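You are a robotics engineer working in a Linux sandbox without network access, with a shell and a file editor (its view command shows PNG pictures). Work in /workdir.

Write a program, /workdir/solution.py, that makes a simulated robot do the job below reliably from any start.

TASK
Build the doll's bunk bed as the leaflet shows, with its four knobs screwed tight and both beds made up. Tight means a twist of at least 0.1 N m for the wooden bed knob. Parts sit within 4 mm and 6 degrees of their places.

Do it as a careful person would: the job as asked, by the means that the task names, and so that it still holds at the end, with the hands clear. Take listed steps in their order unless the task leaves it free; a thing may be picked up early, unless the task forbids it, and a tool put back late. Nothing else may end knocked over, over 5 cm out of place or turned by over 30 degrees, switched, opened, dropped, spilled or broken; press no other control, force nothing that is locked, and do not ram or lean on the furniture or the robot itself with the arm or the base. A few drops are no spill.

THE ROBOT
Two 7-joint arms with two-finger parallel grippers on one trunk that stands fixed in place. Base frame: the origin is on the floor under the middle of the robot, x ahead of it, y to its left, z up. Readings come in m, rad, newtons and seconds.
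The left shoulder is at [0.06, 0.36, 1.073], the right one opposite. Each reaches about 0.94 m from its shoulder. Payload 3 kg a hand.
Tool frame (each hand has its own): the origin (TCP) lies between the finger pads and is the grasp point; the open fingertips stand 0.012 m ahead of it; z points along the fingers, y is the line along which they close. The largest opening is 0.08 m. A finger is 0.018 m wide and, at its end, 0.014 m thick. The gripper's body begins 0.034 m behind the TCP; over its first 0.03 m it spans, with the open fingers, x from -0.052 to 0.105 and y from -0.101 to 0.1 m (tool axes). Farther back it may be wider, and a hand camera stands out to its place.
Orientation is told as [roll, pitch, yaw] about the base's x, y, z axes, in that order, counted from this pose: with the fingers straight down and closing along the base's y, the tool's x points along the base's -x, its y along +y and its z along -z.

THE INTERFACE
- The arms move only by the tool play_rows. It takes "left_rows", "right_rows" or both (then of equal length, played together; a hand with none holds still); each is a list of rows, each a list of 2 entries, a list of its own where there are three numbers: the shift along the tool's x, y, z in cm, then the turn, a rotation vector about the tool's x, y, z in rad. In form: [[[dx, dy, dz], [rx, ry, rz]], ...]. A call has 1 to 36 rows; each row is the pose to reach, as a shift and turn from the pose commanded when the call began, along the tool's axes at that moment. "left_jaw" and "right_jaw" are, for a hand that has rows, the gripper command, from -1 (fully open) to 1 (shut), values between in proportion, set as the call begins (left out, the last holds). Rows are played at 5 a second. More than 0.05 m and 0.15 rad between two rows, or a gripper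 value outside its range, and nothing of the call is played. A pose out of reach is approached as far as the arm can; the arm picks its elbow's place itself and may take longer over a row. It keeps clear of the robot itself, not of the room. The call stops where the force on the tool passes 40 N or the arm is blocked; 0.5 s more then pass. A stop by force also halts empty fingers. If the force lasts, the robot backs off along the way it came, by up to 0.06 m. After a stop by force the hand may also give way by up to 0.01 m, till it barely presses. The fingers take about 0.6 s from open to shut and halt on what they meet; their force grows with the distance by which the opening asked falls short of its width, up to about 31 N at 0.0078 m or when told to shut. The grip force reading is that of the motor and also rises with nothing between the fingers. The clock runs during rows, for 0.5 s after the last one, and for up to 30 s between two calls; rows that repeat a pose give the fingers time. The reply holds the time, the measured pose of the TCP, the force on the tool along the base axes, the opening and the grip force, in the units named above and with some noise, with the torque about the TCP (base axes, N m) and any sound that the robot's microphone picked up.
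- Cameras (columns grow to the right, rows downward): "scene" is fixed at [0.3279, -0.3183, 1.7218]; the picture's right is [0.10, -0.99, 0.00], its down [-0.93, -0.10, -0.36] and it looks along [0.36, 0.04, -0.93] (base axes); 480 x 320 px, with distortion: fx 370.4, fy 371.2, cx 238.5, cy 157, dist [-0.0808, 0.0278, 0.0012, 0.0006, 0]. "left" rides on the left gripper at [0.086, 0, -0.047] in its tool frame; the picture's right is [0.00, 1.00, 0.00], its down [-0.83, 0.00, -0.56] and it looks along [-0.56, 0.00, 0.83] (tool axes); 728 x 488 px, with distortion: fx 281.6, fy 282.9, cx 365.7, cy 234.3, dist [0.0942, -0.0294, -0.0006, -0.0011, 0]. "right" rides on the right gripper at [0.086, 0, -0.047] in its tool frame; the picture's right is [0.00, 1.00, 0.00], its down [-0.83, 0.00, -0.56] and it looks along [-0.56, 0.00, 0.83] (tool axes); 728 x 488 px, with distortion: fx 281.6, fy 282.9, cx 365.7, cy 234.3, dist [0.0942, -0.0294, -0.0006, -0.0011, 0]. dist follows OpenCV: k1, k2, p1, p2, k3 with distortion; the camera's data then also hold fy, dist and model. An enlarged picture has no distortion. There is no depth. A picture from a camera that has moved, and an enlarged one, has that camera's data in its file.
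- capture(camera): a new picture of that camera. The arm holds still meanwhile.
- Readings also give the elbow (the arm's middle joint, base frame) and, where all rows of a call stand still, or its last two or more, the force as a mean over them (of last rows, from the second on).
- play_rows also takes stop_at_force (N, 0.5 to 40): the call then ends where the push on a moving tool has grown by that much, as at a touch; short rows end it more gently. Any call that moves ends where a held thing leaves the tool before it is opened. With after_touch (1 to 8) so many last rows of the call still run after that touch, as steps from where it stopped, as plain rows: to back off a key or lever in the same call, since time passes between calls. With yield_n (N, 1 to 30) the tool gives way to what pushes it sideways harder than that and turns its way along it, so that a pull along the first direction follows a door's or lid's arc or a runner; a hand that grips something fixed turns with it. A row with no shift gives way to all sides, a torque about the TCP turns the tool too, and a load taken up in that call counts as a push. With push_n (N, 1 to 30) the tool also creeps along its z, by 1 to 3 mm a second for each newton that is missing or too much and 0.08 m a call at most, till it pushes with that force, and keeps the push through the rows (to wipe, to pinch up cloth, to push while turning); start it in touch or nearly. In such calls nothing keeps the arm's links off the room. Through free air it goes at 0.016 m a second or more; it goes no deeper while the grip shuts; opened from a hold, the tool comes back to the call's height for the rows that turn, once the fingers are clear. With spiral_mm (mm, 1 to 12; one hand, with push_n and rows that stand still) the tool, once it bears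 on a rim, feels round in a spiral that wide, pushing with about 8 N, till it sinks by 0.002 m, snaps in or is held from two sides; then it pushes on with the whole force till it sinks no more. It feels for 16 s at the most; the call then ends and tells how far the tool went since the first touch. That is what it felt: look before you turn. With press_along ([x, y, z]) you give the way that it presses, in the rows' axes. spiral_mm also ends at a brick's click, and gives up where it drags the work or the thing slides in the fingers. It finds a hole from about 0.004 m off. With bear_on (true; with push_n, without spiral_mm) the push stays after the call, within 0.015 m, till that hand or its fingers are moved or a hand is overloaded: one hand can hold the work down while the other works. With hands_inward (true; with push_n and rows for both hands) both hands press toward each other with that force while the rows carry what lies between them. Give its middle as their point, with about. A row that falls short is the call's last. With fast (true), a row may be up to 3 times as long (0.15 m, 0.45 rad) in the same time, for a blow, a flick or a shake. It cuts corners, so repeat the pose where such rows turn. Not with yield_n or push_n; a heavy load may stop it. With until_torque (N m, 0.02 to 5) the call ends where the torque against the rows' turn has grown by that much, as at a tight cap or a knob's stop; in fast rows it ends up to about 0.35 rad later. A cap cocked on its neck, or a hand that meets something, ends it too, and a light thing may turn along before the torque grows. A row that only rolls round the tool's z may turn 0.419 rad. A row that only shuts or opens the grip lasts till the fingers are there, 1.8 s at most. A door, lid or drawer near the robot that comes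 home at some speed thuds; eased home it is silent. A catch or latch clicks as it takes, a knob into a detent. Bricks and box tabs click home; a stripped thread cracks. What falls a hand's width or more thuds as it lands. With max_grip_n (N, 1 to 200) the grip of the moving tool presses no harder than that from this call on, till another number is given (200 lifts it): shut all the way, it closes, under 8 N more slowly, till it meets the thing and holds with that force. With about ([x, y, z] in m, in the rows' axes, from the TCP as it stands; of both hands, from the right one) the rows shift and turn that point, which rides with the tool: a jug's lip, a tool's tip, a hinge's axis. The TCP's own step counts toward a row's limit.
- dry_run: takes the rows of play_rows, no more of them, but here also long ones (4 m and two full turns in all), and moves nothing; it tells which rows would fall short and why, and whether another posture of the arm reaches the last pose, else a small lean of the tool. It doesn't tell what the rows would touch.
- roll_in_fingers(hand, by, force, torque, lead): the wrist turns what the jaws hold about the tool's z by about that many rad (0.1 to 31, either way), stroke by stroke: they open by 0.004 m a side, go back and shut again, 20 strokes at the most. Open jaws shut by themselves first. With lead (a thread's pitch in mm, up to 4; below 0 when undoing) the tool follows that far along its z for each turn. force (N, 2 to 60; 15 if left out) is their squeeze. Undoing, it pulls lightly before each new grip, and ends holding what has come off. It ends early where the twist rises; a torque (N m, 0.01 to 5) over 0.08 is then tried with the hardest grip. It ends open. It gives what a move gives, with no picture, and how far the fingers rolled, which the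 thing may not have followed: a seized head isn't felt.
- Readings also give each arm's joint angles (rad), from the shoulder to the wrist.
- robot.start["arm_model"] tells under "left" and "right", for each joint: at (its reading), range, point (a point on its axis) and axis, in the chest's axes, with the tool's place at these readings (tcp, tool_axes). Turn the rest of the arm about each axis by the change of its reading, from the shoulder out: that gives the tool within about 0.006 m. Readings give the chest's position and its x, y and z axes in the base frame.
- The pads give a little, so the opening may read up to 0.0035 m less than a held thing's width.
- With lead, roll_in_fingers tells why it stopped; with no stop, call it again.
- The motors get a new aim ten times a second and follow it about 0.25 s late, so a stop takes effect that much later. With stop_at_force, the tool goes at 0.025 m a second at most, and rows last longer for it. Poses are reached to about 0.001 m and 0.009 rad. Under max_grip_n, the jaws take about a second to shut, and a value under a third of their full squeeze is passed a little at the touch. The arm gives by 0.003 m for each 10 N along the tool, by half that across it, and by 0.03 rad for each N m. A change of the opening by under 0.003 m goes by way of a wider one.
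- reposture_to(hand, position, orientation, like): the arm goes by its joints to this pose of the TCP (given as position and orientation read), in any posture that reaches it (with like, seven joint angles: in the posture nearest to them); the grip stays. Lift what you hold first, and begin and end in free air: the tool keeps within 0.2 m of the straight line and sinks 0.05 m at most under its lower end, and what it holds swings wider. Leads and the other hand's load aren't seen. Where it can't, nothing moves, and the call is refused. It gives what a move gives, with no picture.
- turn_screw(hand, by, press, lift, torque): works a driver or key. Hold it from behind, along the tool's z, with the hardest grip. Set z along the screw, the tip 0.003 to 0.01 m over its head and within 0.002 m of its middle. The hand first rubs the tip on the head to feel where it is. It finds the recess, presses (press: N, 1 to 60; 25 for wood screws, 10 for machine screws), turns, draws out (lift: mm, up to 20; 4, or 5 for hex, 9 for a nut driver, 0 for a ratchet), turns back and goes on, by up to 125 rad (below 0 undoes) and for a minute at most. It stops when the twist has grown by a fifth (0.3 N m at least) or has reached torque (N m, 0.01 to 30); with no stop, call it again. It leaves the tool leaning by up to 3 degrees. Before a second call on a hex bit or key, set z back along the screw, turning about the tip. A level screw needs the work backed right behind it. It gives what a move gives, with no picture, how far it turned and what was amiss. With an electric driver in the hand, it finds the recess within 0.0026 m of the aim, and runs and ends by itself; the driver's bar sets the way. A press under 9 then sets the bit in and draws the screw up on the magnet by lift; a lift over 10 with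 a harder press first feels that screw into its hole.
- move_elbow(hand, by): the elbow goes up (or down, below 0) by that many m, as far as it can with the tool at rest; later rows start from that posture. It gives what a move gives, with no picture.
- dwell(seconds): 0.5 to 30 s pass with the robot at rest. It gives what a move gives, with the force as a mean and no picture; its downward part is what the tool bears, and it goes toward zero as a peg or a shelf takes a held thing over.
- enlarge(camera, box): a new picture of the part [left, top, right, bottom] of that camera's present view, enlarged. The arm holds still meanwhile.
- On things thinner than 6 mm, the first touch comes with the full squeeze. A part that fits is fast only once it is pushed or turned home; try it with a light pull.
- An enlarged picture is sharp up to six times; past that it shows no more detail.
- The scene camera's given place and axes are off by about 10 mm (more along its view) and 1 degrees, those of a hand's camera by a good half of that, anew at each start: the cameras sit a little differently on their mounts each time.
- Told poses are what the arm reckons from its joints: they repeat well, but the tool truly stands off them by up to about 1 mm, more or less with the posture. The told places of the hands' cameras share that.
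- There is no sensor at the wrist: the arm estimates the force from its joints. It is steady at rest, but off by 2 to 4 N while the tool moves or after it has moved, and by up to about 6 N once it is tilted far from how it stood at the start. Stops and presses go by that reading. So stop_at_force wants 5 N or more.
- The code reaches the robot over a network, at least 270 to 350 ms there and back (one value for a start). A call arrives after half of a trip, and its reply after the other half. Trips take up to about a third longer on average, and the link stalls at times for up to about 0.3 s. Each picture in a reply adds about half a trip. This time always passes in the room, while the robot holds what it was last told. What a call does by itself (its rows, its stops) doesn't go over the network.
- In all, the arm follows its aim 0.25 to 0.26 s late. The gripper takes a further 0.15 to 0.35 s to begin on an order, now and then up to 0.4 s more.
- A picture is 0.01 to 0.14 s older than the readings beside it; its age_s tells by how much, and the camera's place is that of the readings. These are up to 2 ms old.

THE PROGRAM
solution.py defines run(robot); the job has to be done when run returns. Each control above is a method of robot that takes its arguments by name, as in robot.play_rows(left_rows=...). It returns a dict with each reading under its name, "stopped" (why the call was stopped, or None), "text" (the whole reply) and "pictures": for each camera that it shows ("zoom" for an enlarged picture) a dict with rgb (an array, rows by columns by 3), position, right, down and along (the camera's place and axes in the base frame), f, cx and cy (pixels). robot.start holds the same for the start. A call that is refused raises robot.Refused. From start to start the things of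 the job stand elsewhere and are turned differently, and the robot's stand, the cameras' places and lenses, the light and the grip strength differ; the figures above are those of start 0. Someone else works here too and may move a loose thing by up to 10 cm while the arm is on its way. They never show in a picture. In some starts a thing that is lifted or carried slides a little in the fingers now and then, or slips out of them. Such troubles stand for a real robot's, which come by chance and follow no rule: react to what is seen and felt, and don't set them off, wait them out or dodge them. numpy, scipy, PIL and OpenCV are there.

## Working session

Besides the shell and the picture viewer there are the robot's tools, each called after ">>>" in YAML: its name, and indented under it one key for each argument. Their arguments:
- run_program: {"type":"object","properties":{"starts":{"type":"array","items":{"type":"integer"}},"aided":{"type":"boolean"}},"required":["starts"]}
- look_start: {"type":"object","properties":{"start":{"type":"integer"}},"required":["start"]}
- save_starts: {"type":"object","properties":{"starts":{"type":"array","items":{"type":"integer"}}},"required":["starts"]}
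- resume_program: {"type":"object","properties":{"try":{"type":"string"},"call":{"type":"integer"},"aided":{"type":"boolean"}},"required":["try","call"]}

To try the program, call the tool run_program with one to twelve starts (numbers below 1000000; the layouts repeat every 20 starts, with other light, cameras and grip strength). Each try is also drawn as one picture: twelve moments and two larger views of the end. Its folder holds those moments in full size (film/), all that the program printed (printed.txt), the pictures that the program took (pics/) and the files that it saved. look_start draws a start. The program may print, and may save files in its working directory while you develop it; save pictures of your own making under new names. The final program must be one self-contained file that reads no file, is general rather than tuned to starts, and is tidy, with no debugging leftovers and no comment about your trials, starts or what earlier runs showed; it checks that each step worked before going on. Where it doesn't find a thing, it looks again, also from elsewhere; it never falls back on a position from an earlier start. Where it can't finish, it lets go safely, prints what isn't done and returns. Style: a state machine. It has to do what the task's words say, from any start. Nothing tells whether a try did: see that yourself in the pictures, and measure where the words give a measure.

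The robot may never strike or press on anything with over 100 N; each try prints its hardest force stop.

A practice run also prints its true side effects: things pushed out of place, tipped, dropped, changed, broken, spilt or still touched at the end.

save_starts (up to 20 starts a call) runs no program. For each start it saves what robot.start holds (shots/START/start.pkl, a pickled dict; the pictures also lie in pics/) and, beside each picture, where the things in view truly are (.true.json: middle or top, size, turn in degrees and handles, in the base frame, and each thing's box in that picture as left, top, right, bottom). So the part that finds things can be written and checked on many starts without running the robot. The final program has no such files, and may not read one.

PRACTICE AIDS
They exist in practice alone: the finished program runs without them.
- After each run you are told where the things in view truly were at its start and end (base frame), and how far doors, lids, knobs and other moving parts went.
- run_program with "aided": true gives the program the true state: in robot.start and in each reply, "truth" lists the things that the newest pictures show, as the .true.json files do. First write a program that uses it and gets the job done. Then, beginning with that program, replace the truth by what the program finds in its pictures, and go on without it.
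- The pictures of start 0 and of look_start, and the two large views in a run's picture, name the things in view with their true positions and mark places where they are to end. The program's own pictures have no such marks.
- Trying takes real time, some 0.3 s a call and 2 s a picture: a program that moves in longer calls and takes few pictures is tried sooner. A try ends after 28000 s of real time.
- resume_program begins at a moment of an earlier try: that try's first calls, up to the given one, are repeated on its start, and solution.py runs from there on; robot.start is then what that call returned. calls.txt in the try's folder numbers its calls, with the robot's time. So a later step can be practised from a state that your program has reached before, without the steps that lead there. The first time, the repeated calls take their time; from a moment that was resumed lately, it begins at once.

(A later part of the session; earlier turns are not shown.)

>>> run_program:
  starts: [1,2,3,4,16,17]
  aided: true

```text
start 1: the program ran to its end; ended at 57 s after 38 calls; force stops 0; side effects: none; picture: runs/012_start1/film.png
truly, at the start (base frame, m): upper bunk frame middle [0.898, -0.34, 0.737], turned -45.0 degrees; bed post middle [0.488, 0.099, 0.788], turned -45.0 degrees; bed post middle [0.53, 0.056, 0.788], turned -45.0 degrees; bed post middle [0.573, 0.014, 0.788], turned -45.0 degrees; bed post middle [0.615, -0.028, 0.788], turned -45.0 degrees; doll mattress middle [0.795, -0.393, 0.74], turned -45.0 degrees; blue doll pillow middle [0.885, -0.482, 0.737], turned -45.0 degrees; doll mattress middle [0.728, -0.46, 0.74], turned -45.0 degrees; purple doll pillow middle [0.818, -0.55, 0.737], turned -45.0 degrees; guard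 rail middle [0.467, -0.156, 0.749], turned -45.0 degrees; bunk ladder middle [0.368, -0.064, 0.798], turned -45.0 degrees; wooden bed knob middle [0.438, 0.049, 0.739], turned -45.0 degrees; wooden bed knob middle [0.481, 0.007, 0.739], turned -45.0 degrees; wooden bed knob middle [0.523, -0.035, 0.739], turned -45.0 degrees; wooden bed knob middle [0.566, -0.078, 0.739], turned -45.0 degrees; lower bunk frame middle [0.668, -0.202, 0.749], turned -45.0 degrees
truly, at the end (base frame, m): upper bunk frame middle [0.898, -0.34, 0.737], turned -45.0 degrees; bed post middle [0.488, 0.099, 0.788], turned -45.0 degrees; bed post middle [0.53, 0.056, 0.788], turned -45.0 degrees; bed post middle [0.573, 0.014, 0.788], turned -45.0 degrees; bed post middle [0.615, -0.028, 0.788], turned -45.0 degrees; doll mattress middle [0.795, -0.393, 0.74], turned -45.0 degrees; blue doll pillow middle [0.885, -0.482, 0.737], turned -45.0 degrees; doll mattress middle [0.728, -0.46, 0.74], turned -45.0 degrees; purple doll pillow middle [0.818, -0.55, 0.737], turned -45.0 degrees; guard rail middle [0.467, -0.156, 0.749], turned -45.0 degrees; bunk ladder middle [0.368, -0.064, 0.798], turned -45.0 degrees; wooden bed knob middle [0.438, 0.049, 0.739], turned -45.0 degrees; wooden bed knob middle [0.481, 0.007, 0.739], turned -45.0 degrees; wooden bed knob middle [0.523, -0.035, 0.739], turned -45.0 degrees; wooden bed knob middle [0.566, -0.078, 0.739], turned -45.0 degrees; lower bunk frame middle [0.668, -0.202, 0.749], turned -45.0 degrees
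move left err [-0.0005  0.0004  0.0004] [-0.0014  0.0042 -0.0057] q [0.609, 0.634, 0.173, 1.386, -0.108, 1.119, 0.005]
move left err [-0.03    0.0249  0.0186] [-0.0973 -0.0542  0.2536] q [0.716, 1.204, 0.159, 0.426, -0.218, 1.639, -0.36]
move left err [-0.0016 -0.0002  0.0001] [-0.009  0.002  0.   ] q [0.073, -0.869, -0.319, 2.704, -0.243, 1.292, -0.068]
move right err [ 0.0003  0.0005 -0.0003] [-0.0013  0.0039 -0.0032] q [0.248, 0.274, 0.318, 1.85, -0.171, 1.452, -0.154]
move right err [0.0002 0.0001 0.0013] [ 0.0065 -0.0039 -0.0012] q [0.042, 0.853, 0.108, 0.916, -0.332, 1.707, -0.646]
move right err [-0.0005 -0.0011 -0.0012] [-0.0055 -0.0015  0.0054] q [-0.126, 0.49, 0.377, 1.902, -0.354, 0.806, -1.377]
move right err [ 0.0006  0.0004 -0.0002] [ 0.0021  0.0019 -0.0024] q [0.166, 0.684, 0.176, 1.539, -0.269, 1.244, -0.335]
move right err [ 0.0001 -0.0003  0.0007] [-0.0031 -0.0009 -0.0001] q [0.291, 0.4, 0.01, 2.007, -0.007, 0.737, 0.918]

start 2: the program ran to its end; ended at 58 s after 38 calls; force stops 0; side effects: none; picture: runs/012_start2/film.png
truly, at the start (base frame, m): upper bunk frame middle [0.898, -0.339, 0.737], turned -45.0 degrees; bed post middle [0.488, 0.099, 0.788], turned -45.0 degrees; bed post middle [0.53, 0.057, 0.788], turned -45.0 degrees; bed post middle [0.573, 0.014, 0.788], turned -45.0 degrees; bed post middle [0.615, -0.028, 0.788], turned -45.0 degrees; doll mattress middle [0.795, -0.392, 0.74], turned -45.0 degrees; blue doll pillow middle [0.885, -0.482, 0.737], turned -45.0 degrees; doll mattress middle [0.728, -0.46, 0.74], turned -45.0 degrees; purple doll pillow middle [0.818, -0.549, 0.737], turned -45.0 degrees; guard rail middle [0.467, -0.156, 0.749], turned -45.0 degrees; bunk ladder middle [0.368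, -0.064, 0.798], turned -45.0 degrees; wooden bed knob middle [0.438, 0.049, 0.739], turned -45.0 degrees; wooden bed knob middle [0.481, 0.007, 0.739], turned -45.0 degrees; wooden bed knob middle [0.523, -0.035, 0.739], turned -45.0 degrees; wooden bed knob middle [0.566, -0.078, 0.739], turned -45.0 degrees; lower bunk frame middle [0.668, -0.202, 0.749], turned -45.0 degrees
truly, at the end (base frame, m): upper bunk frame middle [0.898, -0.339, 0.737], turned -45.0 degrees; bed post middle [0.488, 0.099, 0.788], turned -45.0 degrees; bed post middle [0.53, 0.057, 0.788], turned -45.0 degrees; bed post middle [0.573, 0.014, 0.788], turned -45.0 degrees; bed post middle [0.615, -0.028, 0.788], turned -45.0 degrees; doll mattress middle [0.795, -0.392, 0.74], turned -45.0 degrees; blue doll pillow middle [0.885, -0.482, 0.737], turned -45.0 degrees; doll mattress middle [0.728, -0.46, 0.74], turned -45.0 degrees; purple doll pillow middle [0.818, -0.549, 0.737], turned -45.0 degrees; guard rail middle [0.467, -0.156, 0.749], turned -45.0 degrees; wooden bed knob middle [0.438, 0.049, 0.739], turned -45.0 degrees; wooden bed knob middle [0.481, 0.007, 0.739], turned -45.0 degrees; wooden bed knob middle [0.523, -0.035, 0.739], turned -45.0 degrees; wooden bed knob middle [0.566, -0.078, 0.739], turned -45.0 degrees; lower bunk frame middle [0.668, -0.202, 0.749], turned -45.0 degrees; doll bunk leaflet middle [0.846, -0.034, 0.853], turned -44.0 degrees
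move left err [0.     0.0003 0.0007] [ 0.0014  0.0042 -0.0016] q [0.618, 0.635, 0.161, 1.382, -0.103, 1.122, 0.005]
move left err [-0.0299  0.0243  0.0192] [-0.0981 -0.0554  0.2514] q [0.717, 1.18, 0.14, 0.466, -0.201, 1.62, -0.361]
move left err [-0.0001 -0.001  -0.0011] [0.002 0.    0.002] q [-0.03, -0.845, -0.227, 2.709, -0.18, 1.269, -0.126]
move right err [-0.0009  0.0007  0.0004] [ 0.0015  0.001  -0.0012] q [0.251, 0.271, 0.314, 1.854, -0.169, 1.45, -0.155]
move right err [0.0014 0.0004 0.0007] [-0.0005  0.0018 -0.0008] q [0.051, 0.873, 0.101, 0.885, -0.335, 1.726, -0.649]
move right err [ 0.0003 -0.0011 -0.0008] [-0.0004 -0.0053 -0.0012] q [-0.126, 0.49, 0.375, 1.906, -0.349, 0.798, -1.377]
move right err [-0.0007  0.0003 -0.0001] [ 0.0001 -0.0001 -0.0004] q [0.171, 0.681, 0.171, 1.546, -0.271, 1.241, -0.335]
move right err [-0.0001 -0.     -0.0003] [-0.0025 -0.0001 -0.0031] q [0.295, 0.401, 0.007, 2.007, -0.003, 0.735, 0.918]

start 3: the program ran to its end; ended at 55 s after 38 calls; force stops 0; side effects: none; picture: runs/012_start3/film.png
truly, at the start (base frame, m): upper bunk frame middle [0.898, -0.339, 0.737], turned -45.0 degrees; bed post middle [0.488, 0.099, 0.788], turned -45.0 degrees; bed post middle [0.53, 0.057, 0.788], turned -45.0 degrees; bed post middle [0.573, 0.014, 0.788], turned -45.0 degrees; bed post middle [0.615, -0.028, 0.788], turned -45.0 degrees; doll mattress middle [0.795, -0.392, 0.74], turned -45.0 degrees; blue doll pillow middle [0.885, -0.482, 0.737], turned -45.0 degrees; doll mattress middle [0.728, -0.46, 0.74], turned -45.0 degrees; purple doll pillow middle [0.818, -0.549, 0.737], turned -45.0 degrees; guard rail middle [0.467, -0.156, 0.749], turned -45.0 degrees; bunk ladder middle [0.368, -0.064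, 0.798], turned -45.0 degrees; wooden bed knob middle [0.438, 0.049, 0.739], turned -45.0 degrees; wooden bed knob middle [0.481, 0.007, 0.739], turned -45.0 degrees; wooden bed knob middle [0.523, -0.035, 0.739], turned -45.0 degrees; wooden bed knob middle [0.566, -0.078, 0.739], turned -45.0 degrees; lower bunk frame middle [0.668, -0.202, 0.749], turned -45.0 degrees
truly, at the end (base frame, m): upper bunk frame middle [0.898, -0.339, 0.737], turned -45.0 degrees; bed post middle [0.488, 0.099, 0.788], turned -45.0 degrees; bed post middle [0.53, 0.057, 0.788], turned -45.0 degrees; bed post middle [0.573, 0.014, 0.788], turned -45.0 degrees; bed post middle [0.615, -0.028, 0.788], turned -45.0 degrees; doll mattress middle [0.795, -0.392, 0.74], turned -45.0 degrees; blue doll pillow middle [0.885, -0.482, 0.737], turned -45.0 degrees; doll mattress middle [0.728, -0.46, 0.74], turned -45.0 degrees; purple doll pillow middle [0.818, -0.549, 0.737], turned -45.0 degrees; guard rail middle [0.467, -0.156, 0.749], turned -45.0 degrees; bunk ladder middle [0.368, -0.064, 0.798], turned -45.0 degrees; wooden bed knob middle [0.438, 0.049, 0.739], turned -45.0 degrees; wooden bed knob middle [0.481, 0.007, 0.739], turned -45.0 degrees; wooden bed knob middle [0.523, -0.035, 0.739], turned -45.0 degrees; wooden bed knob middle [0.566, -0.078, 0.739], turned -45.0 degrees; doll bunk leaflet middle [0.825, 0.0, 0.853], turned -41.0 degrees
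move left err [-0.0004  0.     -0.0002] [ 0.0014 -0.0014 -0.0016] q [0.607, 0.632, 0.178, 1.393, -0.119, 1.114, 0.016]
move left err [-0.0298  0.0247  0.019 ] [-0.1016 -0.0505  0.2565] q [0.712, 1.204, 0.162, 0.426, -0.216, 1.639, -0.36]
move left err [ 0.0015 -0.0002  0.0024] [0.002 0.002 0.002] q [0.005, -0.843, -0.253, 2.697, -0.199, 1.279, -0.106]
move right err [-0.0004  0.0005  0.0001] [-0.0052  0.     -0.0018] q [0.262, 0.271, 0.307, 1.854, -0.171, 1.452, -0.152]
move right err [ 0.0006 -0.0004 -0.0006] [0.0042 0.0023 0.0046] q [0.049, 0.86, 0.099, 0.909, -0.33, 1.712, -0.656]
move right err [ 0.0005  0.0004 -0.0006] [-0.0032 -0.0101 -0.0029] q [-0.117, 0.489, 0.368, 1.904, -0.349, 0.794, -1.372]
move right err [-0.0001  0.0002 -0.0003] [ 0.0032  0.0088 -0.0014] q [0.171, 0.686, 0.169, 1.538, -0.262, 1.25, -0.342]
move right err [ 0.0003 -0.0003  0.    ] [ 0.0037  0.0017 -0.0051] q [0.295, 0.401, 0.005, 2.007, 0.005, 0.735, 0.911]

start 4: the program ran to its end; ended at 54 s after 38 calls; force stops 0; side effects: none; picture: runs/012_start4/film.png
truly, at the start (base frame, m): upper bunk frame middle [0.898, -0.34, 0.737], turned -45.0 degrees; bed post middle [0.488, 0.099, 0.788], turned -45.0 degrees; bed post middle [0.53, 0.056, 0.788], turned -45.0 degrees; bed post middle [0.573, 0.014, 0.788], turned -45.0 degrees; bed post middle [0.615, -0.028, 0.788], turned -45.0 degrees; doll mattress middle [0.795, -0.393, 0.74], turned -45.0 degrees; blue doll pillow middle [0.885, -0.482, 0.737], turned -45.0 degrees; doll mattress middle [0.728, -0.46, 0.74], turned -45.0 degrees; purple doll pillow middle [0.818, -0.55, 0.737], turned -45.0 degrees; guard rail middle [0.467, -0.156, 0.749], turned -45.0 degrees; bunk ladder middle [0.368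, -0.064, 0.798], turned -45.0 degrees; wooden bed knob middle [0.438, 0.049, 0.739], turned -45.0 degrees; wooden bed knob middle [0.481, 0.007, 0.739], turned -45.0 degrees; wooden bed knob middle [0.523, -0.035, 0.739], turned -45.0 degrees; wooden bed knob middle [0.566, -0.078, 0.739], turned -45.0 degrees; doll bunk leaflet middle [0.859, -0.026, 0.853], turned -44.0 degrees
truly, at the end (base frame, m): upper bunk frame middle [0.898, -0.34, 0.737], turned -45.0 degrees; bed post middle [0.488, 0.099, 0.788], turned -45.0 degrees; bed post middle [0.53, 0.056, 0.788], turned -45.0 degrees; bed post middle [0.573, 0.014, 0.788], turned -45.0 degrees; bed post middle [0.615, -0.028, 0.788], turned -45.0 degrees; doll mattress middle [0.795, -0.393, 0.74], turned -45.0 degrees; blue doll pillow middle [0.885, -0.482, 0.737], turned -45.0 degrees; doll mattress middle [0.728, -0.46, 0.74], turned -45.0 degrees; purple doll pillow middle [0.818, -0.55, 0.737], turned -45.0 degrees; guard rail middle [0.467, -0.156, 0.749], turned -45.0 degrees; bunk ladder middle [0.368, -0.064, 0.798], turned -45.0 degrees; wooden bed knob middle [0.438, 0.049, 0.739], turned -45.0 degrees; wooden bed knob middle [0.481, 0.007, 0.739], turned -45.0 degrees; wooden bed knob middle [0.523, -0.035, 0.739], turned -45.0 degrees; wooden bed knob middle [0.566, -0.078, 0.739], turned -45.0 degrees; lower bunk frame middle [0.668, -0.202, 0.749], turned -45.0 degrees
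move left err [-0.0004  0.      0.0004] [0.0035 0.0035 0.0024] q [0.569, 0.642, 0.229, 1.381, -0.152, 1.127, 0.037]
move left err [-0.0294  0.0247  0.0212] [-0.1053 -0.0554  0.265 ] q [0.684, 1.14, 0.213, 0.543, -0.257, 1.588, -0.332]
move left err [-0.001   0.0002 -0.0007] [-0.    -0.002 -0.004] q [-0.075, -0.841, -0.194, 2.71, -0.15, 1.264, -0.162]
move right err [ 0.0004 -0.0002  0.    ] [ 0.0002 -0.0002  0.0016] q [0.271, 0.267, 0.291, 1.857, -0.166, 1.447, -0.162]
move right err [-0.0011 -0.0006  0.001 ] [ 0.0029  0.001  -0.0016] q [0.054, 0.85, 0.087, 0.925, -0.319, 1.707, -0.653]
move right err [ 0.0004 -0.0003 -0.0006] [-0.0089 -0.0003  0.0012] q [-0.103, 0.49, 0.354, 1.899, -0.342, 0.806, -1.381]
move right err [-0.     -0.0002  0.0006] [ 0.0063 -0.0037 -0.002 ] q [0.18, 0.675, 0.157, 1.552, -0.257, 1.23, -0.342]
move right err [ 0.0006  0.0001 -0.0002] [-0.0004  0.0046  0.0019] q [0.307, 0.405, -0.007, 2.0, 0.009, 0.744, 0.904]

start 16: the program ran to its end; ended at 52 s after 38 calls; force stops 0; side effects: none; picture: runs/012_start16/film.png
truly, at the start (base frame, m): upper bunk frame middle [0.898, -0.34, 0.737], turned -45.0 degrees; bed post middle [0.488, 0.099, 0.788], turned -45.0 degrees; bed post middle [0.53, 0.056, 0.788], turned -45.0 degrees; bed post middle [0.573, 0.014, 0.788], turned -45.0 degrees; bed post middle [0.615, -0.028, 0.788], turned -45.0 degrees; doll mattress middle [0.795, -0.393, 0.74], turned -45.0 degrees; blue doll pillow middle [0.885, -0.482, 0.737], turned -45.0 degrees; doll mattress middle [0.728, -0.46, 0.74], turned -45.0 degrees; purple doll pillow middle [0.818, -0.55, 0.737], turned -45.0 degrees; guard rail middle [0.467, -0.156, 0.749], turned -45.0 degrees; bunk ladder middle [0.368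, -0.064, 0.798], turned -45.0 degrees; wooden bed knob middle [0.438, 0.049, 0.739], turned -45.0 degrees; wooden bed knob middle [0.481, 0.007, 0.739], turned -45.0 degrees; wooden bed knob middle [0.523, -0.035, 0.739], turned -45.0 degrees; wooden bed knob middle [0.566, -0.078, 0.739], turned -45.0 degrees; lower bunk frame middle [0.668, -0.202, 0.749], turned -45.0 degrees
truly, at the end (base frame, m): upper bunk frame middle [0.898, -0.34, 0.737], turned -45.0 degrees; bed post middle [0.488, 0.099, 0.788], turned -45.0 degrees; bed post middle [0.53, 0.056, 0.788], turned -45.0 degrees; bed post middle [0.573, 0.014, 0.788], turned -45.0 degrees; bed post middle [0.615, -0.028, 0.788], turned -45.0 degrees; doll mattress middle [0.795, -0.393, 0.74], turned -45.0 degrees; blue doll pillow middle [0.885, -0.482, 0.737], turned -45.0 degrees; doll mattress middle [0.728, -0.46, 0.74], turned -45.0 degrees; purple doll pillow middle [0.818, -0.55, 0.737], turned -45.0 degrees; guard rail middle [0.467, -0.156, 0.749], turned -45.0 degrees; wooden bed knob middle [0.438, 0.049, 0.739], turned -45.0 degrees; wooden bed knob middle [0.481, 0.007, 0.739], turned -45.0 degrees; wooden bed knob middle [0.523, -0.035, 0.739], turned -45.0 degrees; wooden bed knob middle [0.566, -0.078, 0.739], turned -45.0 degrees; doll bunk leaflet middle [0.807, 0.002, 0.853], turned -44.0 degrees; lower bunk frame middle [0.668, -0.202, 0.749], turned -45.0 degrees
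move left err [-0.0001  0.0007 -0.0004] [ 0.0028 -0.      0.0014] q [0.564, 0.639, 0.236, 1.391, -0.157, 1.117, 0.037]
move left err [-0.0297  0.0239  0.0195] [-0.1003 -0.0549  0.2486] q [0.749, 1.162, 0.019, 0.496, -0.091, 1.6, -0.384]
move left err [-0.0024 -0.0004 -0.0009] [-0.009  0.002  0.004] q [0.141, -0.888, -0.372, 2.705, -0.29, 1.304, -0.019]
move right err [ 0.0001 -0.0004 -0.0004] [ 0.001  -0.001   0.0016] q [0.265, 0.267, 0.298, 1.859, -0.168, 1.443, -0.161]
move right err [-0.0008 -0.0008  0.0007] [ 0.0035  0.0016 -0.003 ] q [0.052, 0.853, 0.091, 0.918, -0.323, 1.71, -0.651]
move right err [ 0.0001 -0.0002 -0.0008] [-0.0026 -0.0048  0.0007] q [-0.112, 0.489, 0.361, 1.902, -0.342, 0.801, -1.381]
move right err [0.0005 0.0003 0.0002] [-0.0048  0.0021 -0.0007] q [0.182, 0.682, 0.159, 1.539, -0.265, 1.244, -0.337]
move right err [-0.0006  0.0002  0.0001] [-0.0003 -0.0004 -0.0021] q [0.304, 0.4, -0.002, 2.009, 0.007, 0.733, 0.909]

start 17: the program ran to its end; ended at 62 s after 38 calls; force stops 0; side effects: none; picture: runs/012_start17/film.png
truly, at the start (base frame, m): upper bunk frame middle [0.898, -0.339, 0.737], turned -45.0 degrees; bed post middle [0.488, 0.099, 0.788], turned -45.0 degrees; bed post middle [0.53, 0.057, 0.788], turned -45.0 degrees; bed post middle [0.573, 0.014, 0.788], turned -45.0 degrees; bed post middle [0.615, -0.028, 0.788], turned -45.0 degrees; doll mattress middle [0.795, -0.392, 0.74], turned -45.0 degrees; blue doll pillow middle [0.885, -0.482, 0.737], turned -45.0 degrees; doll mattress middle [0.728, -0.46, 0.74], turned -45.0 degrees; purple doll pillow middle [0.818, -0.549, 0.737], turned -45.0 degrees; guard rail middle [0.467, -0.156, 0.749], turned -45.0 degrees; bunk ladder middle [0.368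, -0.064, 0.798], turned -45.0 degrees; wooden bed knob middle [0.438, 0.049, 0.739], turned -45.0 degrees; wooden bed knob middle [0.481, 0.007, 0.739], turned -45.0 degrees; wooden bed knob middle [0.523, -0.035, 0.739], turned -45.0 degrees; wooden bed knob middle [0.566, -0.078, 0.739], turned -45.0 degrees; green project board middle [0.647, -0.223, 0.738], turned -45.0 degrees
truly, at the end (base frame, m): upper bunk frame middle [0.898, -0.339, 0.737], turned -45.0 degrees; bed post middle [0.488, 0.099, 0.788], turned -45.0 degrees; bed post middle [0.53, 0.057, 0.788], turned -45.0 degrees; bed post middle [0.573, 0.014, 0.788], turned -45.0 degrees; bed post middle [0.615, -0.028, 0.788], turned -45.0 degrees; doll mattress middle [0.795, -0.392, 0.74], turned -45.0 degrees; blue doll pillow middle [0.885, -0.482, 0.737], turned -45.0 degrees; doll mattress middle [0.728, -0.46, 0.74], turned -45.0 degrees; purple doll pillow middle [0.818, -0.549, 0.737], turned -45.0 degrees; guard rail middle [0.467, -0.156, 0.749], turned -45.0 degrees; wooden bed knob middle [0.438, 0.049, 0.739], turned -45.0 degrees; wooden bed knob middle [0.481, 0.007, 0.739], turned -45.0 degrees; wooden bed knob middle [0.523, -0.035, 0.739], turned -45.0 degrees; wooden bed knob middle [0.566, -0.078, 0.739], turned -45.0 degrees; lower bunk frame middle [0.668, -0.202, 0.749], turned -45.0 degrees; doll bunk leaflet middle [0.843, -0.03, 0.853], turned -45.0 degrees
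move left err [-0.0002 -0.0007  0.0005] [ 0.0014 -0.0014 -0.0016] q [0.6, 0.635, 0.187, 1.386, -0.124, 1.117, 0.017]
move left err [-0.0303  0.0253  0.0181] [-0.1003 -0.0482  0.2589] q [0.712, 1.194, 0.155, 0.445, -0.206, 1.632, -0.358]
move left err [0.0023 0.0002 0.001 ] [-0.007 -0.002 -0.005] q [-0.12, -0.822, -0.157, 2.702, -0.113, 1.258, -0.197]
move right err [-0.0006  0.     -0.0001] [-0.0039  0.0013  0.0014] q [0.169, 0.279, 0.407, 1.854, -0.194, 1.456, -0.136]
move right err [ 0.0002 -0.0003 -0.0002] [ 0.0056  0.0009 -0.0014] q [0.007, 0.864, 0.178, 0.909, -0.38, 1.721, -0.628]
move right err [-0.0004  0.0004 -0.001 ] [-0.0011 -0.0024 -0.0034] q [-0.22, 0.513, 0.48, 1.897, -0.421, 0.82, -1.326]
move right err [-0.     -0.0004  0.0008] [-0.0021  0.0021  0.0056] q [0.096, 0.693, 0.265, 1.539, -0.333, 1.258, -0.305]
move right err [ 0.0003 -0.0006 -0.0001] [ 0.0036 -0.0019 -0.0031] q [0.199, 0.403, 0.103, 2.009, -0.054, 0.731, 0.949]
```

>>> resume_program:
  try: "010_start0"
  call: 204
  aided: true

```text
start 0: the program ran to its end; ended at 492 s after 101 calls; force stops 0; side effects: db upper is still touched; db knob3 is still touched; picture: runs/013_start0/film.png
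truly, at the start (base frame, m): upper bunk frame middle [0.898, -0.339, 0.737], turned -45.0 degrees; bed post middle [0.488, 0.099, 0.788], turned -45.0 degrees; bed post middle [0.53, 0.057, 0.788], turned -45.0 degrees; bed post middle [0.573, 0.014, 0.788], turned -45.0 degrees; bed post middle [0.615, -0.028, 0.788], turned -45.0 degrees; doll mattress middle [0.795, -0.392, 0.74], turned -45.0 degrees; blue doll pillow middle [0.885, -0.482, 0.737], turned -45.0 degrees; doll mattress middle [0.728, -0.46, 0.74], turned -45.0 degrees; purple doll pillow middle [0.818, -0.549, 0.737], turned -45.0 degrees; guard rail middle [0.467, -0.156, 0.749], turned -45.0 degrees; bunk ladder middle [0.368, -0.064, 0.798], turned -45.0 degrees; wooden bed knob middle [0.438, 0.049, 0.739], turned -45.0 degrees; wooden bed knob middle [0.481, 0.007, 0.739], turned -45.0 degrees; wooden bed knob middle [0.523, -0.035, 0.739], turned -45.0 degrees; wooden bed knob middle [0.566, -0.078, 0.739], turned -45.0 degrees; green project board middle [0.647, -0.223, 0.738], turned -45.0 degrees
truly, at the end (base frame, m): upper bunk frame middle [0.668, -0.207, 0.852], turned -46.0 degrees; bed post middle [0.579, -0.17, 0.811], turned -46.0 degrees; bed post middle [0.703, -0.297, 0.811], turned -48.0 degrees; bed post middle [0.757, -0.244, 0.811], turned -46.0 degrees; bed post middle [0.633, -0.117, 0.811], turned -46.0 degrees; doll mattress middle [0.667, -0.206, 0.761], turned -45.0 degrees; blue doll pillow middle [0.629, -0.166, 0.78], turned -46.0 degrees; doll mattress middle [0.729, -0.46, 0.74], turned -45.0 degrees; purple doll pillow middle [0.818, -0.55, 0.737], turned -45.0 degrees; guard rail middle [0.467, -0.156, 0.749], turned -45.0 degrees; bunk ladder middle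 [0.368, -0.064, 0.798], turned -45.0 degrees; wooden bed knob middle [0.703, -0.297, 0.87], turned 103.0 degrees; wooden bed knob middle [0.566, -0.078, 0.739], turned -45.0 degrees; lower bunk frame middle [0.668, -0.206, 0.749], turned -46.0 degrees; green project board middle [0.647, -0.223, 0.738], turned -45.0 degrees; doll bunk leaflet middle [0.87, -0.028, 0.853], turned -45.0 degrees
6 None got 3.2 Fz 4.1 Tz [0.11, 0.07, 0.09, 0.09] 0.09 0.021 {'frame': -45.0, ' post': -47.0, ' knob': 135.0} []
turn 0.06 None got 3.4 Fz 4.1 Tz [0.18, 0.19, 0.16, 0.18] 0.178 0.021 {'frame': -45.0, ' post': -47.0, ' knob': 132.0} []
turn 0.06 None got 3.4 Fz 4.3 Tz [0.19, 0.15, 0.17, 0.17] 0.17 0.021 {'frame': -45.0, ' post': -47.0, ' knob': 128.0} []
turn 0.06 None got 3.5 Fz 3.1 Tz [0.17, 0.16, 0.14, 0.1] 0.143 0.021 {'frame': -45.0, ' post': -47.0, ' knob': 125.0} []
turn 0.06 None got 3.1 Fz 3.1 Tz [0.19, 0.14, 0.13, 0.18] 0.16 0.021 {'frame': -45.0, ' post': -47.0, ' knob': 122.0} []
turn 0.06 None got 3.1 Fz 3.2 Tz [0.18, 0.16, 0.19, 0.18] 0.178 0.021 {'frame': -45.0, ' post': -47.0, ' knob': 121.0} []
turn 0.06 None got 3.8 Fz 2.8 Tz [0.24, 0.24, 0.25, 0.25] 0.245 0.021 {'frame': -45.0, ' post': -47.0, ' knob': 120.0} []
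turn 0 None got 0.0 Fz -0.2 Tz [0.04, 0.07, 0.08, 0.06] 0.062 0.03 {'frame': -45.0, ' post': -47.0, ' knob': 120.0} []
turn 0.7 0.2 got 35.7 Fz -0.9 Tz [-0.12, -0.08, -0.06] -0.087 0.0202 {'frame': -45.0, ' post': -47.0, ' knob': 107.0} ['stopped in row 8 (right hand): the torque grew by the amount asked; the commanded pose is now the me']
turn -0.3 None got -17.8 Fz -1.2 Tz [0.03] 0.03 0.03 {'frame': -45.0, ' post': -47.0, ' knob': 107.0} []
turn 0.7 0.3 got 21.9 Fz 0.1 Tz [0.12, 0.14, 0.15] 0.137 0.0202 {'frame': -45.0, ' post': -47.0, ' knob': 102.0} ['stopped in row 7 (right hand): the torque grew by the amount asked; the commanded pose is now the me']
turn -0.3 None got -17.2 Fz -2.0 Tz [0.0] 0.0 0.03 {'frame': -45.0, ' post': -47.0, ' knob': 102.0} []
turn 0.7 0.45 got 39.6 Fz 0.0 Tz [0.25, 0.21, 0.1] 0.187 0.0212 {'frame': -46.0, ' post': -47.0, ' knob': 100.0} []
turn -0.3 None got -17.0 Fz -0.2 Tz [0.03] 0.03 0.03 {'frame': -45.0, ' post': -47.0, ' knob': 100.0} []
['fingers rolled: 1.274', 'strokes: 2', 'stopped: the twist at the wrist rose to the torque asked for'] {'frame': -46.0, ' post': -48.0, ' knob': 99.0}
turn -0.04 None got -1.9 Fz 0.1 Tz [-0.09, -0.04, -0.01, 0.01] -0.032 0.0202 {'frame': -46.0, ' post': -48.0, ' knob': 99.0} []
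turn -0.04 None got -1.8 Fz 0.8 Tz [-0.19, -0.18, -0.21, -0.19] -0.192 0.0202 {'frame': -46.0, ' post': -48.0, ' knob': 99.0} []
turn -0.04 None got -2.1 Fz 0.7 Tz [-0.22, -0.18, -0.21, -0.21] -0.205 0.0202 {'frame': -46.0, ' post': -48.0, ' knob': 101.0} []
turn -0.04 None got -2.4 Fz 0.8 Tz [-0.15, -0.16, -0.15, -0.13] -0.148 0.0202 {'frame': -46.0, ' post': -48.0, ' knob': 103.0} []
```

```bash
cd /workdir; ls runs; cat $(ls -d runs/* | tail -1)/printed.txt | cut -c1-260
```

```text
002_start1
003_start0
004_start0
005_start0
006_start0
007_start0
008_start0
009_start0
010_start0
011_start0
012_start1
012_start16
012_start17
012_start2
012_start3
012_start4
013_start0
turn 0.3 None got 17.5 Fz -0.2 Tz [0.09] 0.09 0.021 {'frame': -45.0, ' post': -50.0, ' knob': -123.0} []
turn -0.08 None got -4.6 Fz -0.9 Tz [0.0] 0.0 0.021 {'frame': -45.0, ' post': -46.0, ' knob': -118.0} []
turn 0 None got 0.1 Fz 3.9 Tz [0.0] 0.0 0.021 {'frame': -45.0, ' post': -46.0, ' knob': -118.0} []
turn 1.75 None got 99.9 Fz 4.8 Tz [0.08, 0.03, 0.05, 0.01, 0.01] 0.036 0.021 {'frame': -45.0, ' post': -47.0, ' knob': 142.0} []
turn 0.06 None got 3.8 Fz 5.1 Tz [0.12, 0.08, 0.08, 0.1] 0.095 0.021 {'frame': -45.0, ' post': -47.0, ' knob': 138.0} []
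turn 0.06 None got 3.2 Fz 4.1 Tz [0.11, 0.07, 0.09, 0.09] 0.09 0.021 {'frame': -45.0, ' post': -47.0, ' knob': 135.0} []
turn 0.06 None got 3.4 Fz 4.1 Tz [0.18, 0.19, 0.16, 0.18] 0.178 0.021 {'frame': -45.0, ' post': -47.0, ' knob': 132.0} []
turn 0.06 None got 3.4 Fz 4.3 Tz [0.19, 0.15, 0.17, 0.17] 0.17 0.021 {'frame': -45.0, ' post': -47.0, ' knob': 128.0} []
turn 0.06 None got 3.5 Fz 3.1 Tz [0.17, 0.16, 0.14, 0.1] 0.143 0.021 {'frame': -45.0, ' post': -47.0, ' knob': 125.0} []
turn 0.06 None got 3.1 Fz 3.1 Tz [0.19, 0.14, 0.13, 0.18] 0.16 0.021 {'frame': -45.0, ' post': -47.0, ' knob': 122.0} []
turn 0.06 None got 3.1 Fz 3.2 Tz [0.18, 0.16, 0.19, 0.18] 0.178 0.021 {'frame': -45.0, ' post': -47.0, ' knob': 121.0} []
turn 0.06 None got 3.8 Fz 2.8 Tz [0.24, 0.24, 0.25, 0.25] 0.245 0.021 {'frame': -45.0, ' post': -47.0, ' knob': 120.0} []
turn 0 None got 0.0 Fz -0.2 Tz [0.04, 0.07, 0.08, 0.06] 0.062 0.03 {'frame': -45.0, ' post': -47.0, ' knob': 120.0} []
turn 0.7 0.2 got 35.7 Fz -0.9 Tz [-0.12, -0.08, -0.06] -0.087 0.0202 {'frame': -45.0, ' post': -47.0, ' knob': 107.0} ['stopped in row 8 (right hand): the torque grew by the amount asked; the commanded pose is now the me']
turn -0.3 None got -17.8 Fz -1.2 Tz [0.03] 0.03 0.03 {'frame': -45.0, ' post': -47.0, ' knob': 107.0} []
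turn 0.7 0.3 got 21.9 Fz 0.1 Tz [0.12, 0.14, 0.15] 0.137 0.0202 {'frame': -45.0, ' post': -47.0, ' knob': 102.0} ['stopped in row 7 (right hand): the torque grew by the amount asked; the commanded pose is now the me']
turn -0.3 None got -17.2 Fz -2.0 Tz [0.0] 0.0 0.03 {'frame': -45.0, ' post': -47.0, ' knob': 102.0} []
turn 0.7 0.45 got 39.6 Fz 0.0 Tz [0.25, 0.21, 0.1] 0.187 0.0212 {'frame': -46.0, ' post': -47.0, ' knob': 100.0} []
turn -0.3 None got -17.0 Fz -0.2 Tz [0.03] 0.03 0.03 {'frame': -45.0, ' post': -47.0, ' knob': 100.0} []
['fingers rolled: 1.274', 'strokes: 2', 'stopped: the twist at the wrist rose to the torque asked for'] {'frame': -46.0, ' post': -48.0, ' knob': 99.0}
turn -0.04 None got -1.9 Fz 0.1 Tz [-0.09, -0.04, -0.01, 0.01] -0.032 0.0202 {'frame': -46.0, ' post': -48.0, ' knob': 99.0} []
turn -0.04 None got -1.8 Fz 0.8 Tz [-0.19, -0.18, -0.21, -0.19] -0.192 0.0202 {'frame': -46.0, ' post': -48.0, ' knob': 99.0} []
turn -0.04 None got -2.1 Fz 0.7 Tz [-0.22, -0.18, -0.21, -0.21] -0.205 0.0202 {'frame': -46.0, ' post': -48.0, ' knob': 101.0} []
turn -0.04 None got -2.4 Fz 0.8 Tz [-0.15, -0.16, -0.15, -0.13] -0.148 0.0202 {'frame': -46.0, ' post': -48.0, ' knob': 103.0} []
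```

```bash
cd /workdir; ls; ls dev runs; cat dev/base.py; cat dev/geo.py; cat dev/g2.py; cat mont.py
```

```text
dev
mont.py
pics
runs
shots
solution.py
start0
tab.py
dev:
base.py
c0.npy
e1.py
e10.py
e2.py
e3.py
e4.py
e5.py
e6.py
e7.py
e8.py
e9.py
g1.py
g2.py
g3.py
geo.py

runs:
002_start1
003_start0
004_start0
005_start0
006_start0
007_start0
008_start0
009_start0
010_start0
011_start0
012_start1
012_start16
012_start17
012_start2
012_start3
012_start4
013_start0
import numpy as np, cv2, pickle
from scipy.spatial.transform import Rotation as Rot
np.set_printoptions(precision=4,suppress=True,linewidth=200)
R0=np.diag([-1.,1,-1])
def rpy2R(o): return Rot.from_euler('xyz',o).as_matrix()@R0
def R2rpy(R): return Rot.from_matrix(R@R0).as_euler('xyz')
def rz(a): return Rot.from_euler('z',a).as_matrix()
BC=np.array([0.647,-0.2225,0.]); BR=rz(-np.pi/4)
def B(u,v,z): return BC+BR@np.array([u,v,z])
class H:
    def __init__(s,robot):
        s.r=robot; s.last=robot.start; s.n=0
    def pose(s,h): return np.array(s.last[h+'_position']),rpy2R(s.last[h+'_orientation'])
    def call(s,name,**k):
        r=getattr(s.r,name)(**k)
        if 'left_position' in r: s.last=r
        return r
    def move(s,h,p,R,step=0.04,astep=0.13,**k):
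        p0,Ra=s.pose(h)
        d=Ra.T@(np.array(p)-p0); w=Rot.from_matrix(Ra.T@R).as_rotvec()
        n=int(max(1,np.ceil(np.linalg.norm(d)/step),np.ceil(np.linalg.norm(w)/astep)))
        rows=[[list(d*100*(i+1)/n),list(w*(i+1)/n)] for i in range(n)]
        r=s.call('play_rows',**{h+'_rows':rows[:36]},**k)
        if r['stopped']: print('stopped',r['stopped'])
        if n>36 and not r['stopped']: return s.move(h,p,R,step,astep,**k)
        p1,R1=s.pose(h)
        print('move',h,'err',p1-p,Rot.from_matrix(R1@R.T).as_rotvec(),'q',r[h+'_joint angles'])
        return r
    def save(s,r,name):
        for c,p in r['pictures'].items():
            cv2.imwrite(f'{name}.png',p['rgb'][:,:,::-1])
            pickle.dump({'pic':p,'read':{k:v for k,v in r.items() if k!='pictures'}},open(f'{name}.pkl','wb'))
    def cap(s,cam,name):
        r=s.call('capture',camera=cam); s.save(r,name); return r['pictures'][cam]
    def zoom(s,cam,box,name):
        r=s.call('enlarge',camera=cam,box=[int(x) for x in box]); s.save(r,name); return r['pictures']['zoom']
CAMP=np.array([0.086,0,-0.047]); CA=np.array([-0.562,0,0.827])
def look(target,dist,az,el):
    """tool pose whose camera looks at target from dist, heading az, looking down by el"""
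    tilt=(np.pi/2-el)-np.arctan2(0.562,0.827)
    R=rz(az)@Rot.from_euler('y',-tilt).as_matrix()@R0
    c=np.array(target)-dist*(R@CA)
    return c-R@CAMP,R
def proj(pic,P):
    P=np.atleast_2d(P)-pic['position']
    X=np.stack([P@pic['right'],P@pic['down'],P@pic['along']],-1)
    x=X[:,0]/X[:,2];y=X[:,1]/X[:,2]
    if 'dist' in pic:
        k1,k2,p1,p2,k3=pic['dist'];r2=x*x+y*y;g=1+k1*r2+k2*r2*r2+k3*r2**3
        x,y=x*g+2*p1*x*y+p2*(r2+2*x*x),y*g+p1*(r2+2*y*y)+2*p2*x*y
    return np.stack([pic['f']*x+pic['cx'],pic.get('fy',pic['f'])*y+pic['cy']],-1)
def zoomat(h,cam,pic,P,w,name):
    u,v=proj(pic,P)[0]; hh=w*2/3
    u=np.clip(u,w/2,728-w/2); v=np.clip(v,hh/2,488-hh/2)
    return h.zoom(cam,[u-w/2,v-hh/2,u+w/2,v+hh/2],name)
Z0=0.729
def TR(yaw,tilt=0.):
    """yaw in board frame (deg): 90 = camera on -v side, 0 = camera on -u side; tilt>0 raises the camera side"""
    return BR@rz(np.radians(yaw))@Rot.from_euler('y',np.radians(tilt)).as_matrix()@R0
def jaw(w): return float(np.clip(1-w/0.04,-1,1))
def inb(p): return (BR.T@(np.array(p)-BC)-[0,0,Z0])*1000
def P(u,v,z): return B(u/1000,v/1000,Z0+z/1000)
class A(H):
    def rep(s,tag,r=None):
        r=r or s.last
        p,R=s.pose('right')
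        print(tag,'t',r['t'],'p',inb(p).round(2),'F',r['right_ft_force'],'T',r['right_torque'],'w',r['right_gripper_width'],r['right_finger_force'],'stop',(r['stopped'] or '')[:90],'|',[l for l in r['text'].split('\n') if not l.startswith(('left_','right_','chest','t:','right joints','stopped in'))])
    def go(s,p,R,step=0.04,astep=0.13,hold=0,**k):
        h='right'
        p0,Ra=s.pose(h)
        d=Ra.T@(np.array(p)-p0); w=Rot.from_matrix(Ra.T@R).as_rotvec()
        n=int(max(1,np.ceil(np.linalg.norm(d)/step),np.ceil(np.linalg.norm(w)/astep)))
        rows=[[list(d*100*(i+1)/n),list(w*(i+1)/n)] for i in range(n)]
        rows+=[rows[-1]]*hold
        r=s.call('play_rows',**{h+'_rows':rows[:36]},**k)
        pass
        if n>36 and not r['stopped']: return s.go(p,R,step,astep,**k)
        return r
    def fine(s,p,R,n=3,**k):
        s.go(p,R,**k)
        for i in range(n+1):
            p1,R1=s.pose('right'); e=(p1-p)*1000; w=Rot.from_matrix(R1@R.T).as_rotvec()*1000
            print('   fine',i,e.round(2),w.round(1))
            if i==n or np.linalg.norm(e)<0.25 and np.linalg.norm(w)<3: break
            s.go(p,R)
    def grip(s,w,**k):
        return s.call('play_rows',right_rows=[[[0,0,0],[0,0,0]]],right_jaw=jaw(w),**k)
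    def up(s,z,**k):
        p,R=s.pose('right'); return s.go([p[0],p[1],Z0+z/1000],R,**k)
    def shot(s,name,Pt=None,w=None):
        pic=s.cap('right',name)
        if Pt is not None: zoomat(s,'right',pic,Pt,w,name+'z')
import numpy as np, cv2, pickle,sys
sys.path.insert(0,'/workdir/dev')
from base import *
from scipy.optimize import least_squares
def load(f): return pickle.load(open(f,'rb'))['pic']
def rect(pic,org,ex,ey,w,h,res,cal=None):
    xs,ys=np.meshgrid(np.arange(int(w/res))*res-w/2,h/2-np.arange(int(h/res))*res)
    P=org+xs.reshape(-1,1)*ex+ys.reshape(-1,1)*ey
    uv=proj(pic,P).astype(np.float32)
    return cv2.remap(pic['rgb'],uv[:,0].reshape(xs.shape),uv[:,1].reshape(xs.shape),cv2.INTER_CUBIC)
def corr(pic,c):
    A=np.stack([pic['right'],pic['down'],pic['along']],1)
    A2=A@Rot.from_rotvec(c[3:6]).as_matrix()
    q=dict(pic); q['position']=pic['position']+A@c[:3]; q['right'],q['down'],q['along']=A2.T
    return q
from geo import *
R='/workdir/runs/004_start0/'
c=np.load('c0.npy')
U,V,Z=BR[:,0],BR[:,1],BR[:,2]
def grid(name,org,ex,ey,w,h,res,o0,step=0.005):
    im=rect(corr(load(R+name+'.pkl'),c),org,ex,ey,w,h,res).copy()
    ov=im.copy()
    for k in range(-200,200):
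        x=(k*step-o0[0]+w/2)/res; y=(h/2-(k*step-o0[1]))/res
        if 0<=x<im.shape[1]:
            cv2.line(ov,(int(round(x)),0),(int(round(x)),9999),(255,0,0),1)
            if k%2==0: cv2.putText(im,str(round(k*step*1000)),(int(x)+2,12),0,.4,(255,255,0))
        if 0<=y<im.shape[0]:
            cv2.line(ov,(0,int(round(y))),(9999,int(round(y))),(255,0,0),1)
            if k%2==0: cv2.putText(im,str(round(k*step*1000)),(2,int(y)-2),0,.4,(255,255,0))
    return cv2.addWeighted(im,.7,ov,.3,0)
if __name__=='__main__':
    a=grid('upper_0',B(.26,.095,.745),U,V,.21,.105,.00015,(0,0))
    b=grid('lower_0',B(0,.03,.769),U,V,.21,.105,.00015,(0,0))
    cv2.imwrite('/workdir/pics/g.png',np.vstack([a,b])[:,:,::-1])
import sys
from PIL import Image
out=sys.argv[1]; cols=int(sys.argv[2]); rot=int(sys.argv[3]); fs=sys.argv[4:]
ims=[Image.open(f).convert('RGB').rotate(rot) for f in fs]
w=max(i.width for i in ims);h=max(i.height for i in ims)
W=Image.new('RGB',(w*cols,h*((len(ims)+cols-1)//cols)))
for k,i in enumerate(ims): W.paste(i,(w*(k%cols),h*(k//cols)))
W.save(out)
```

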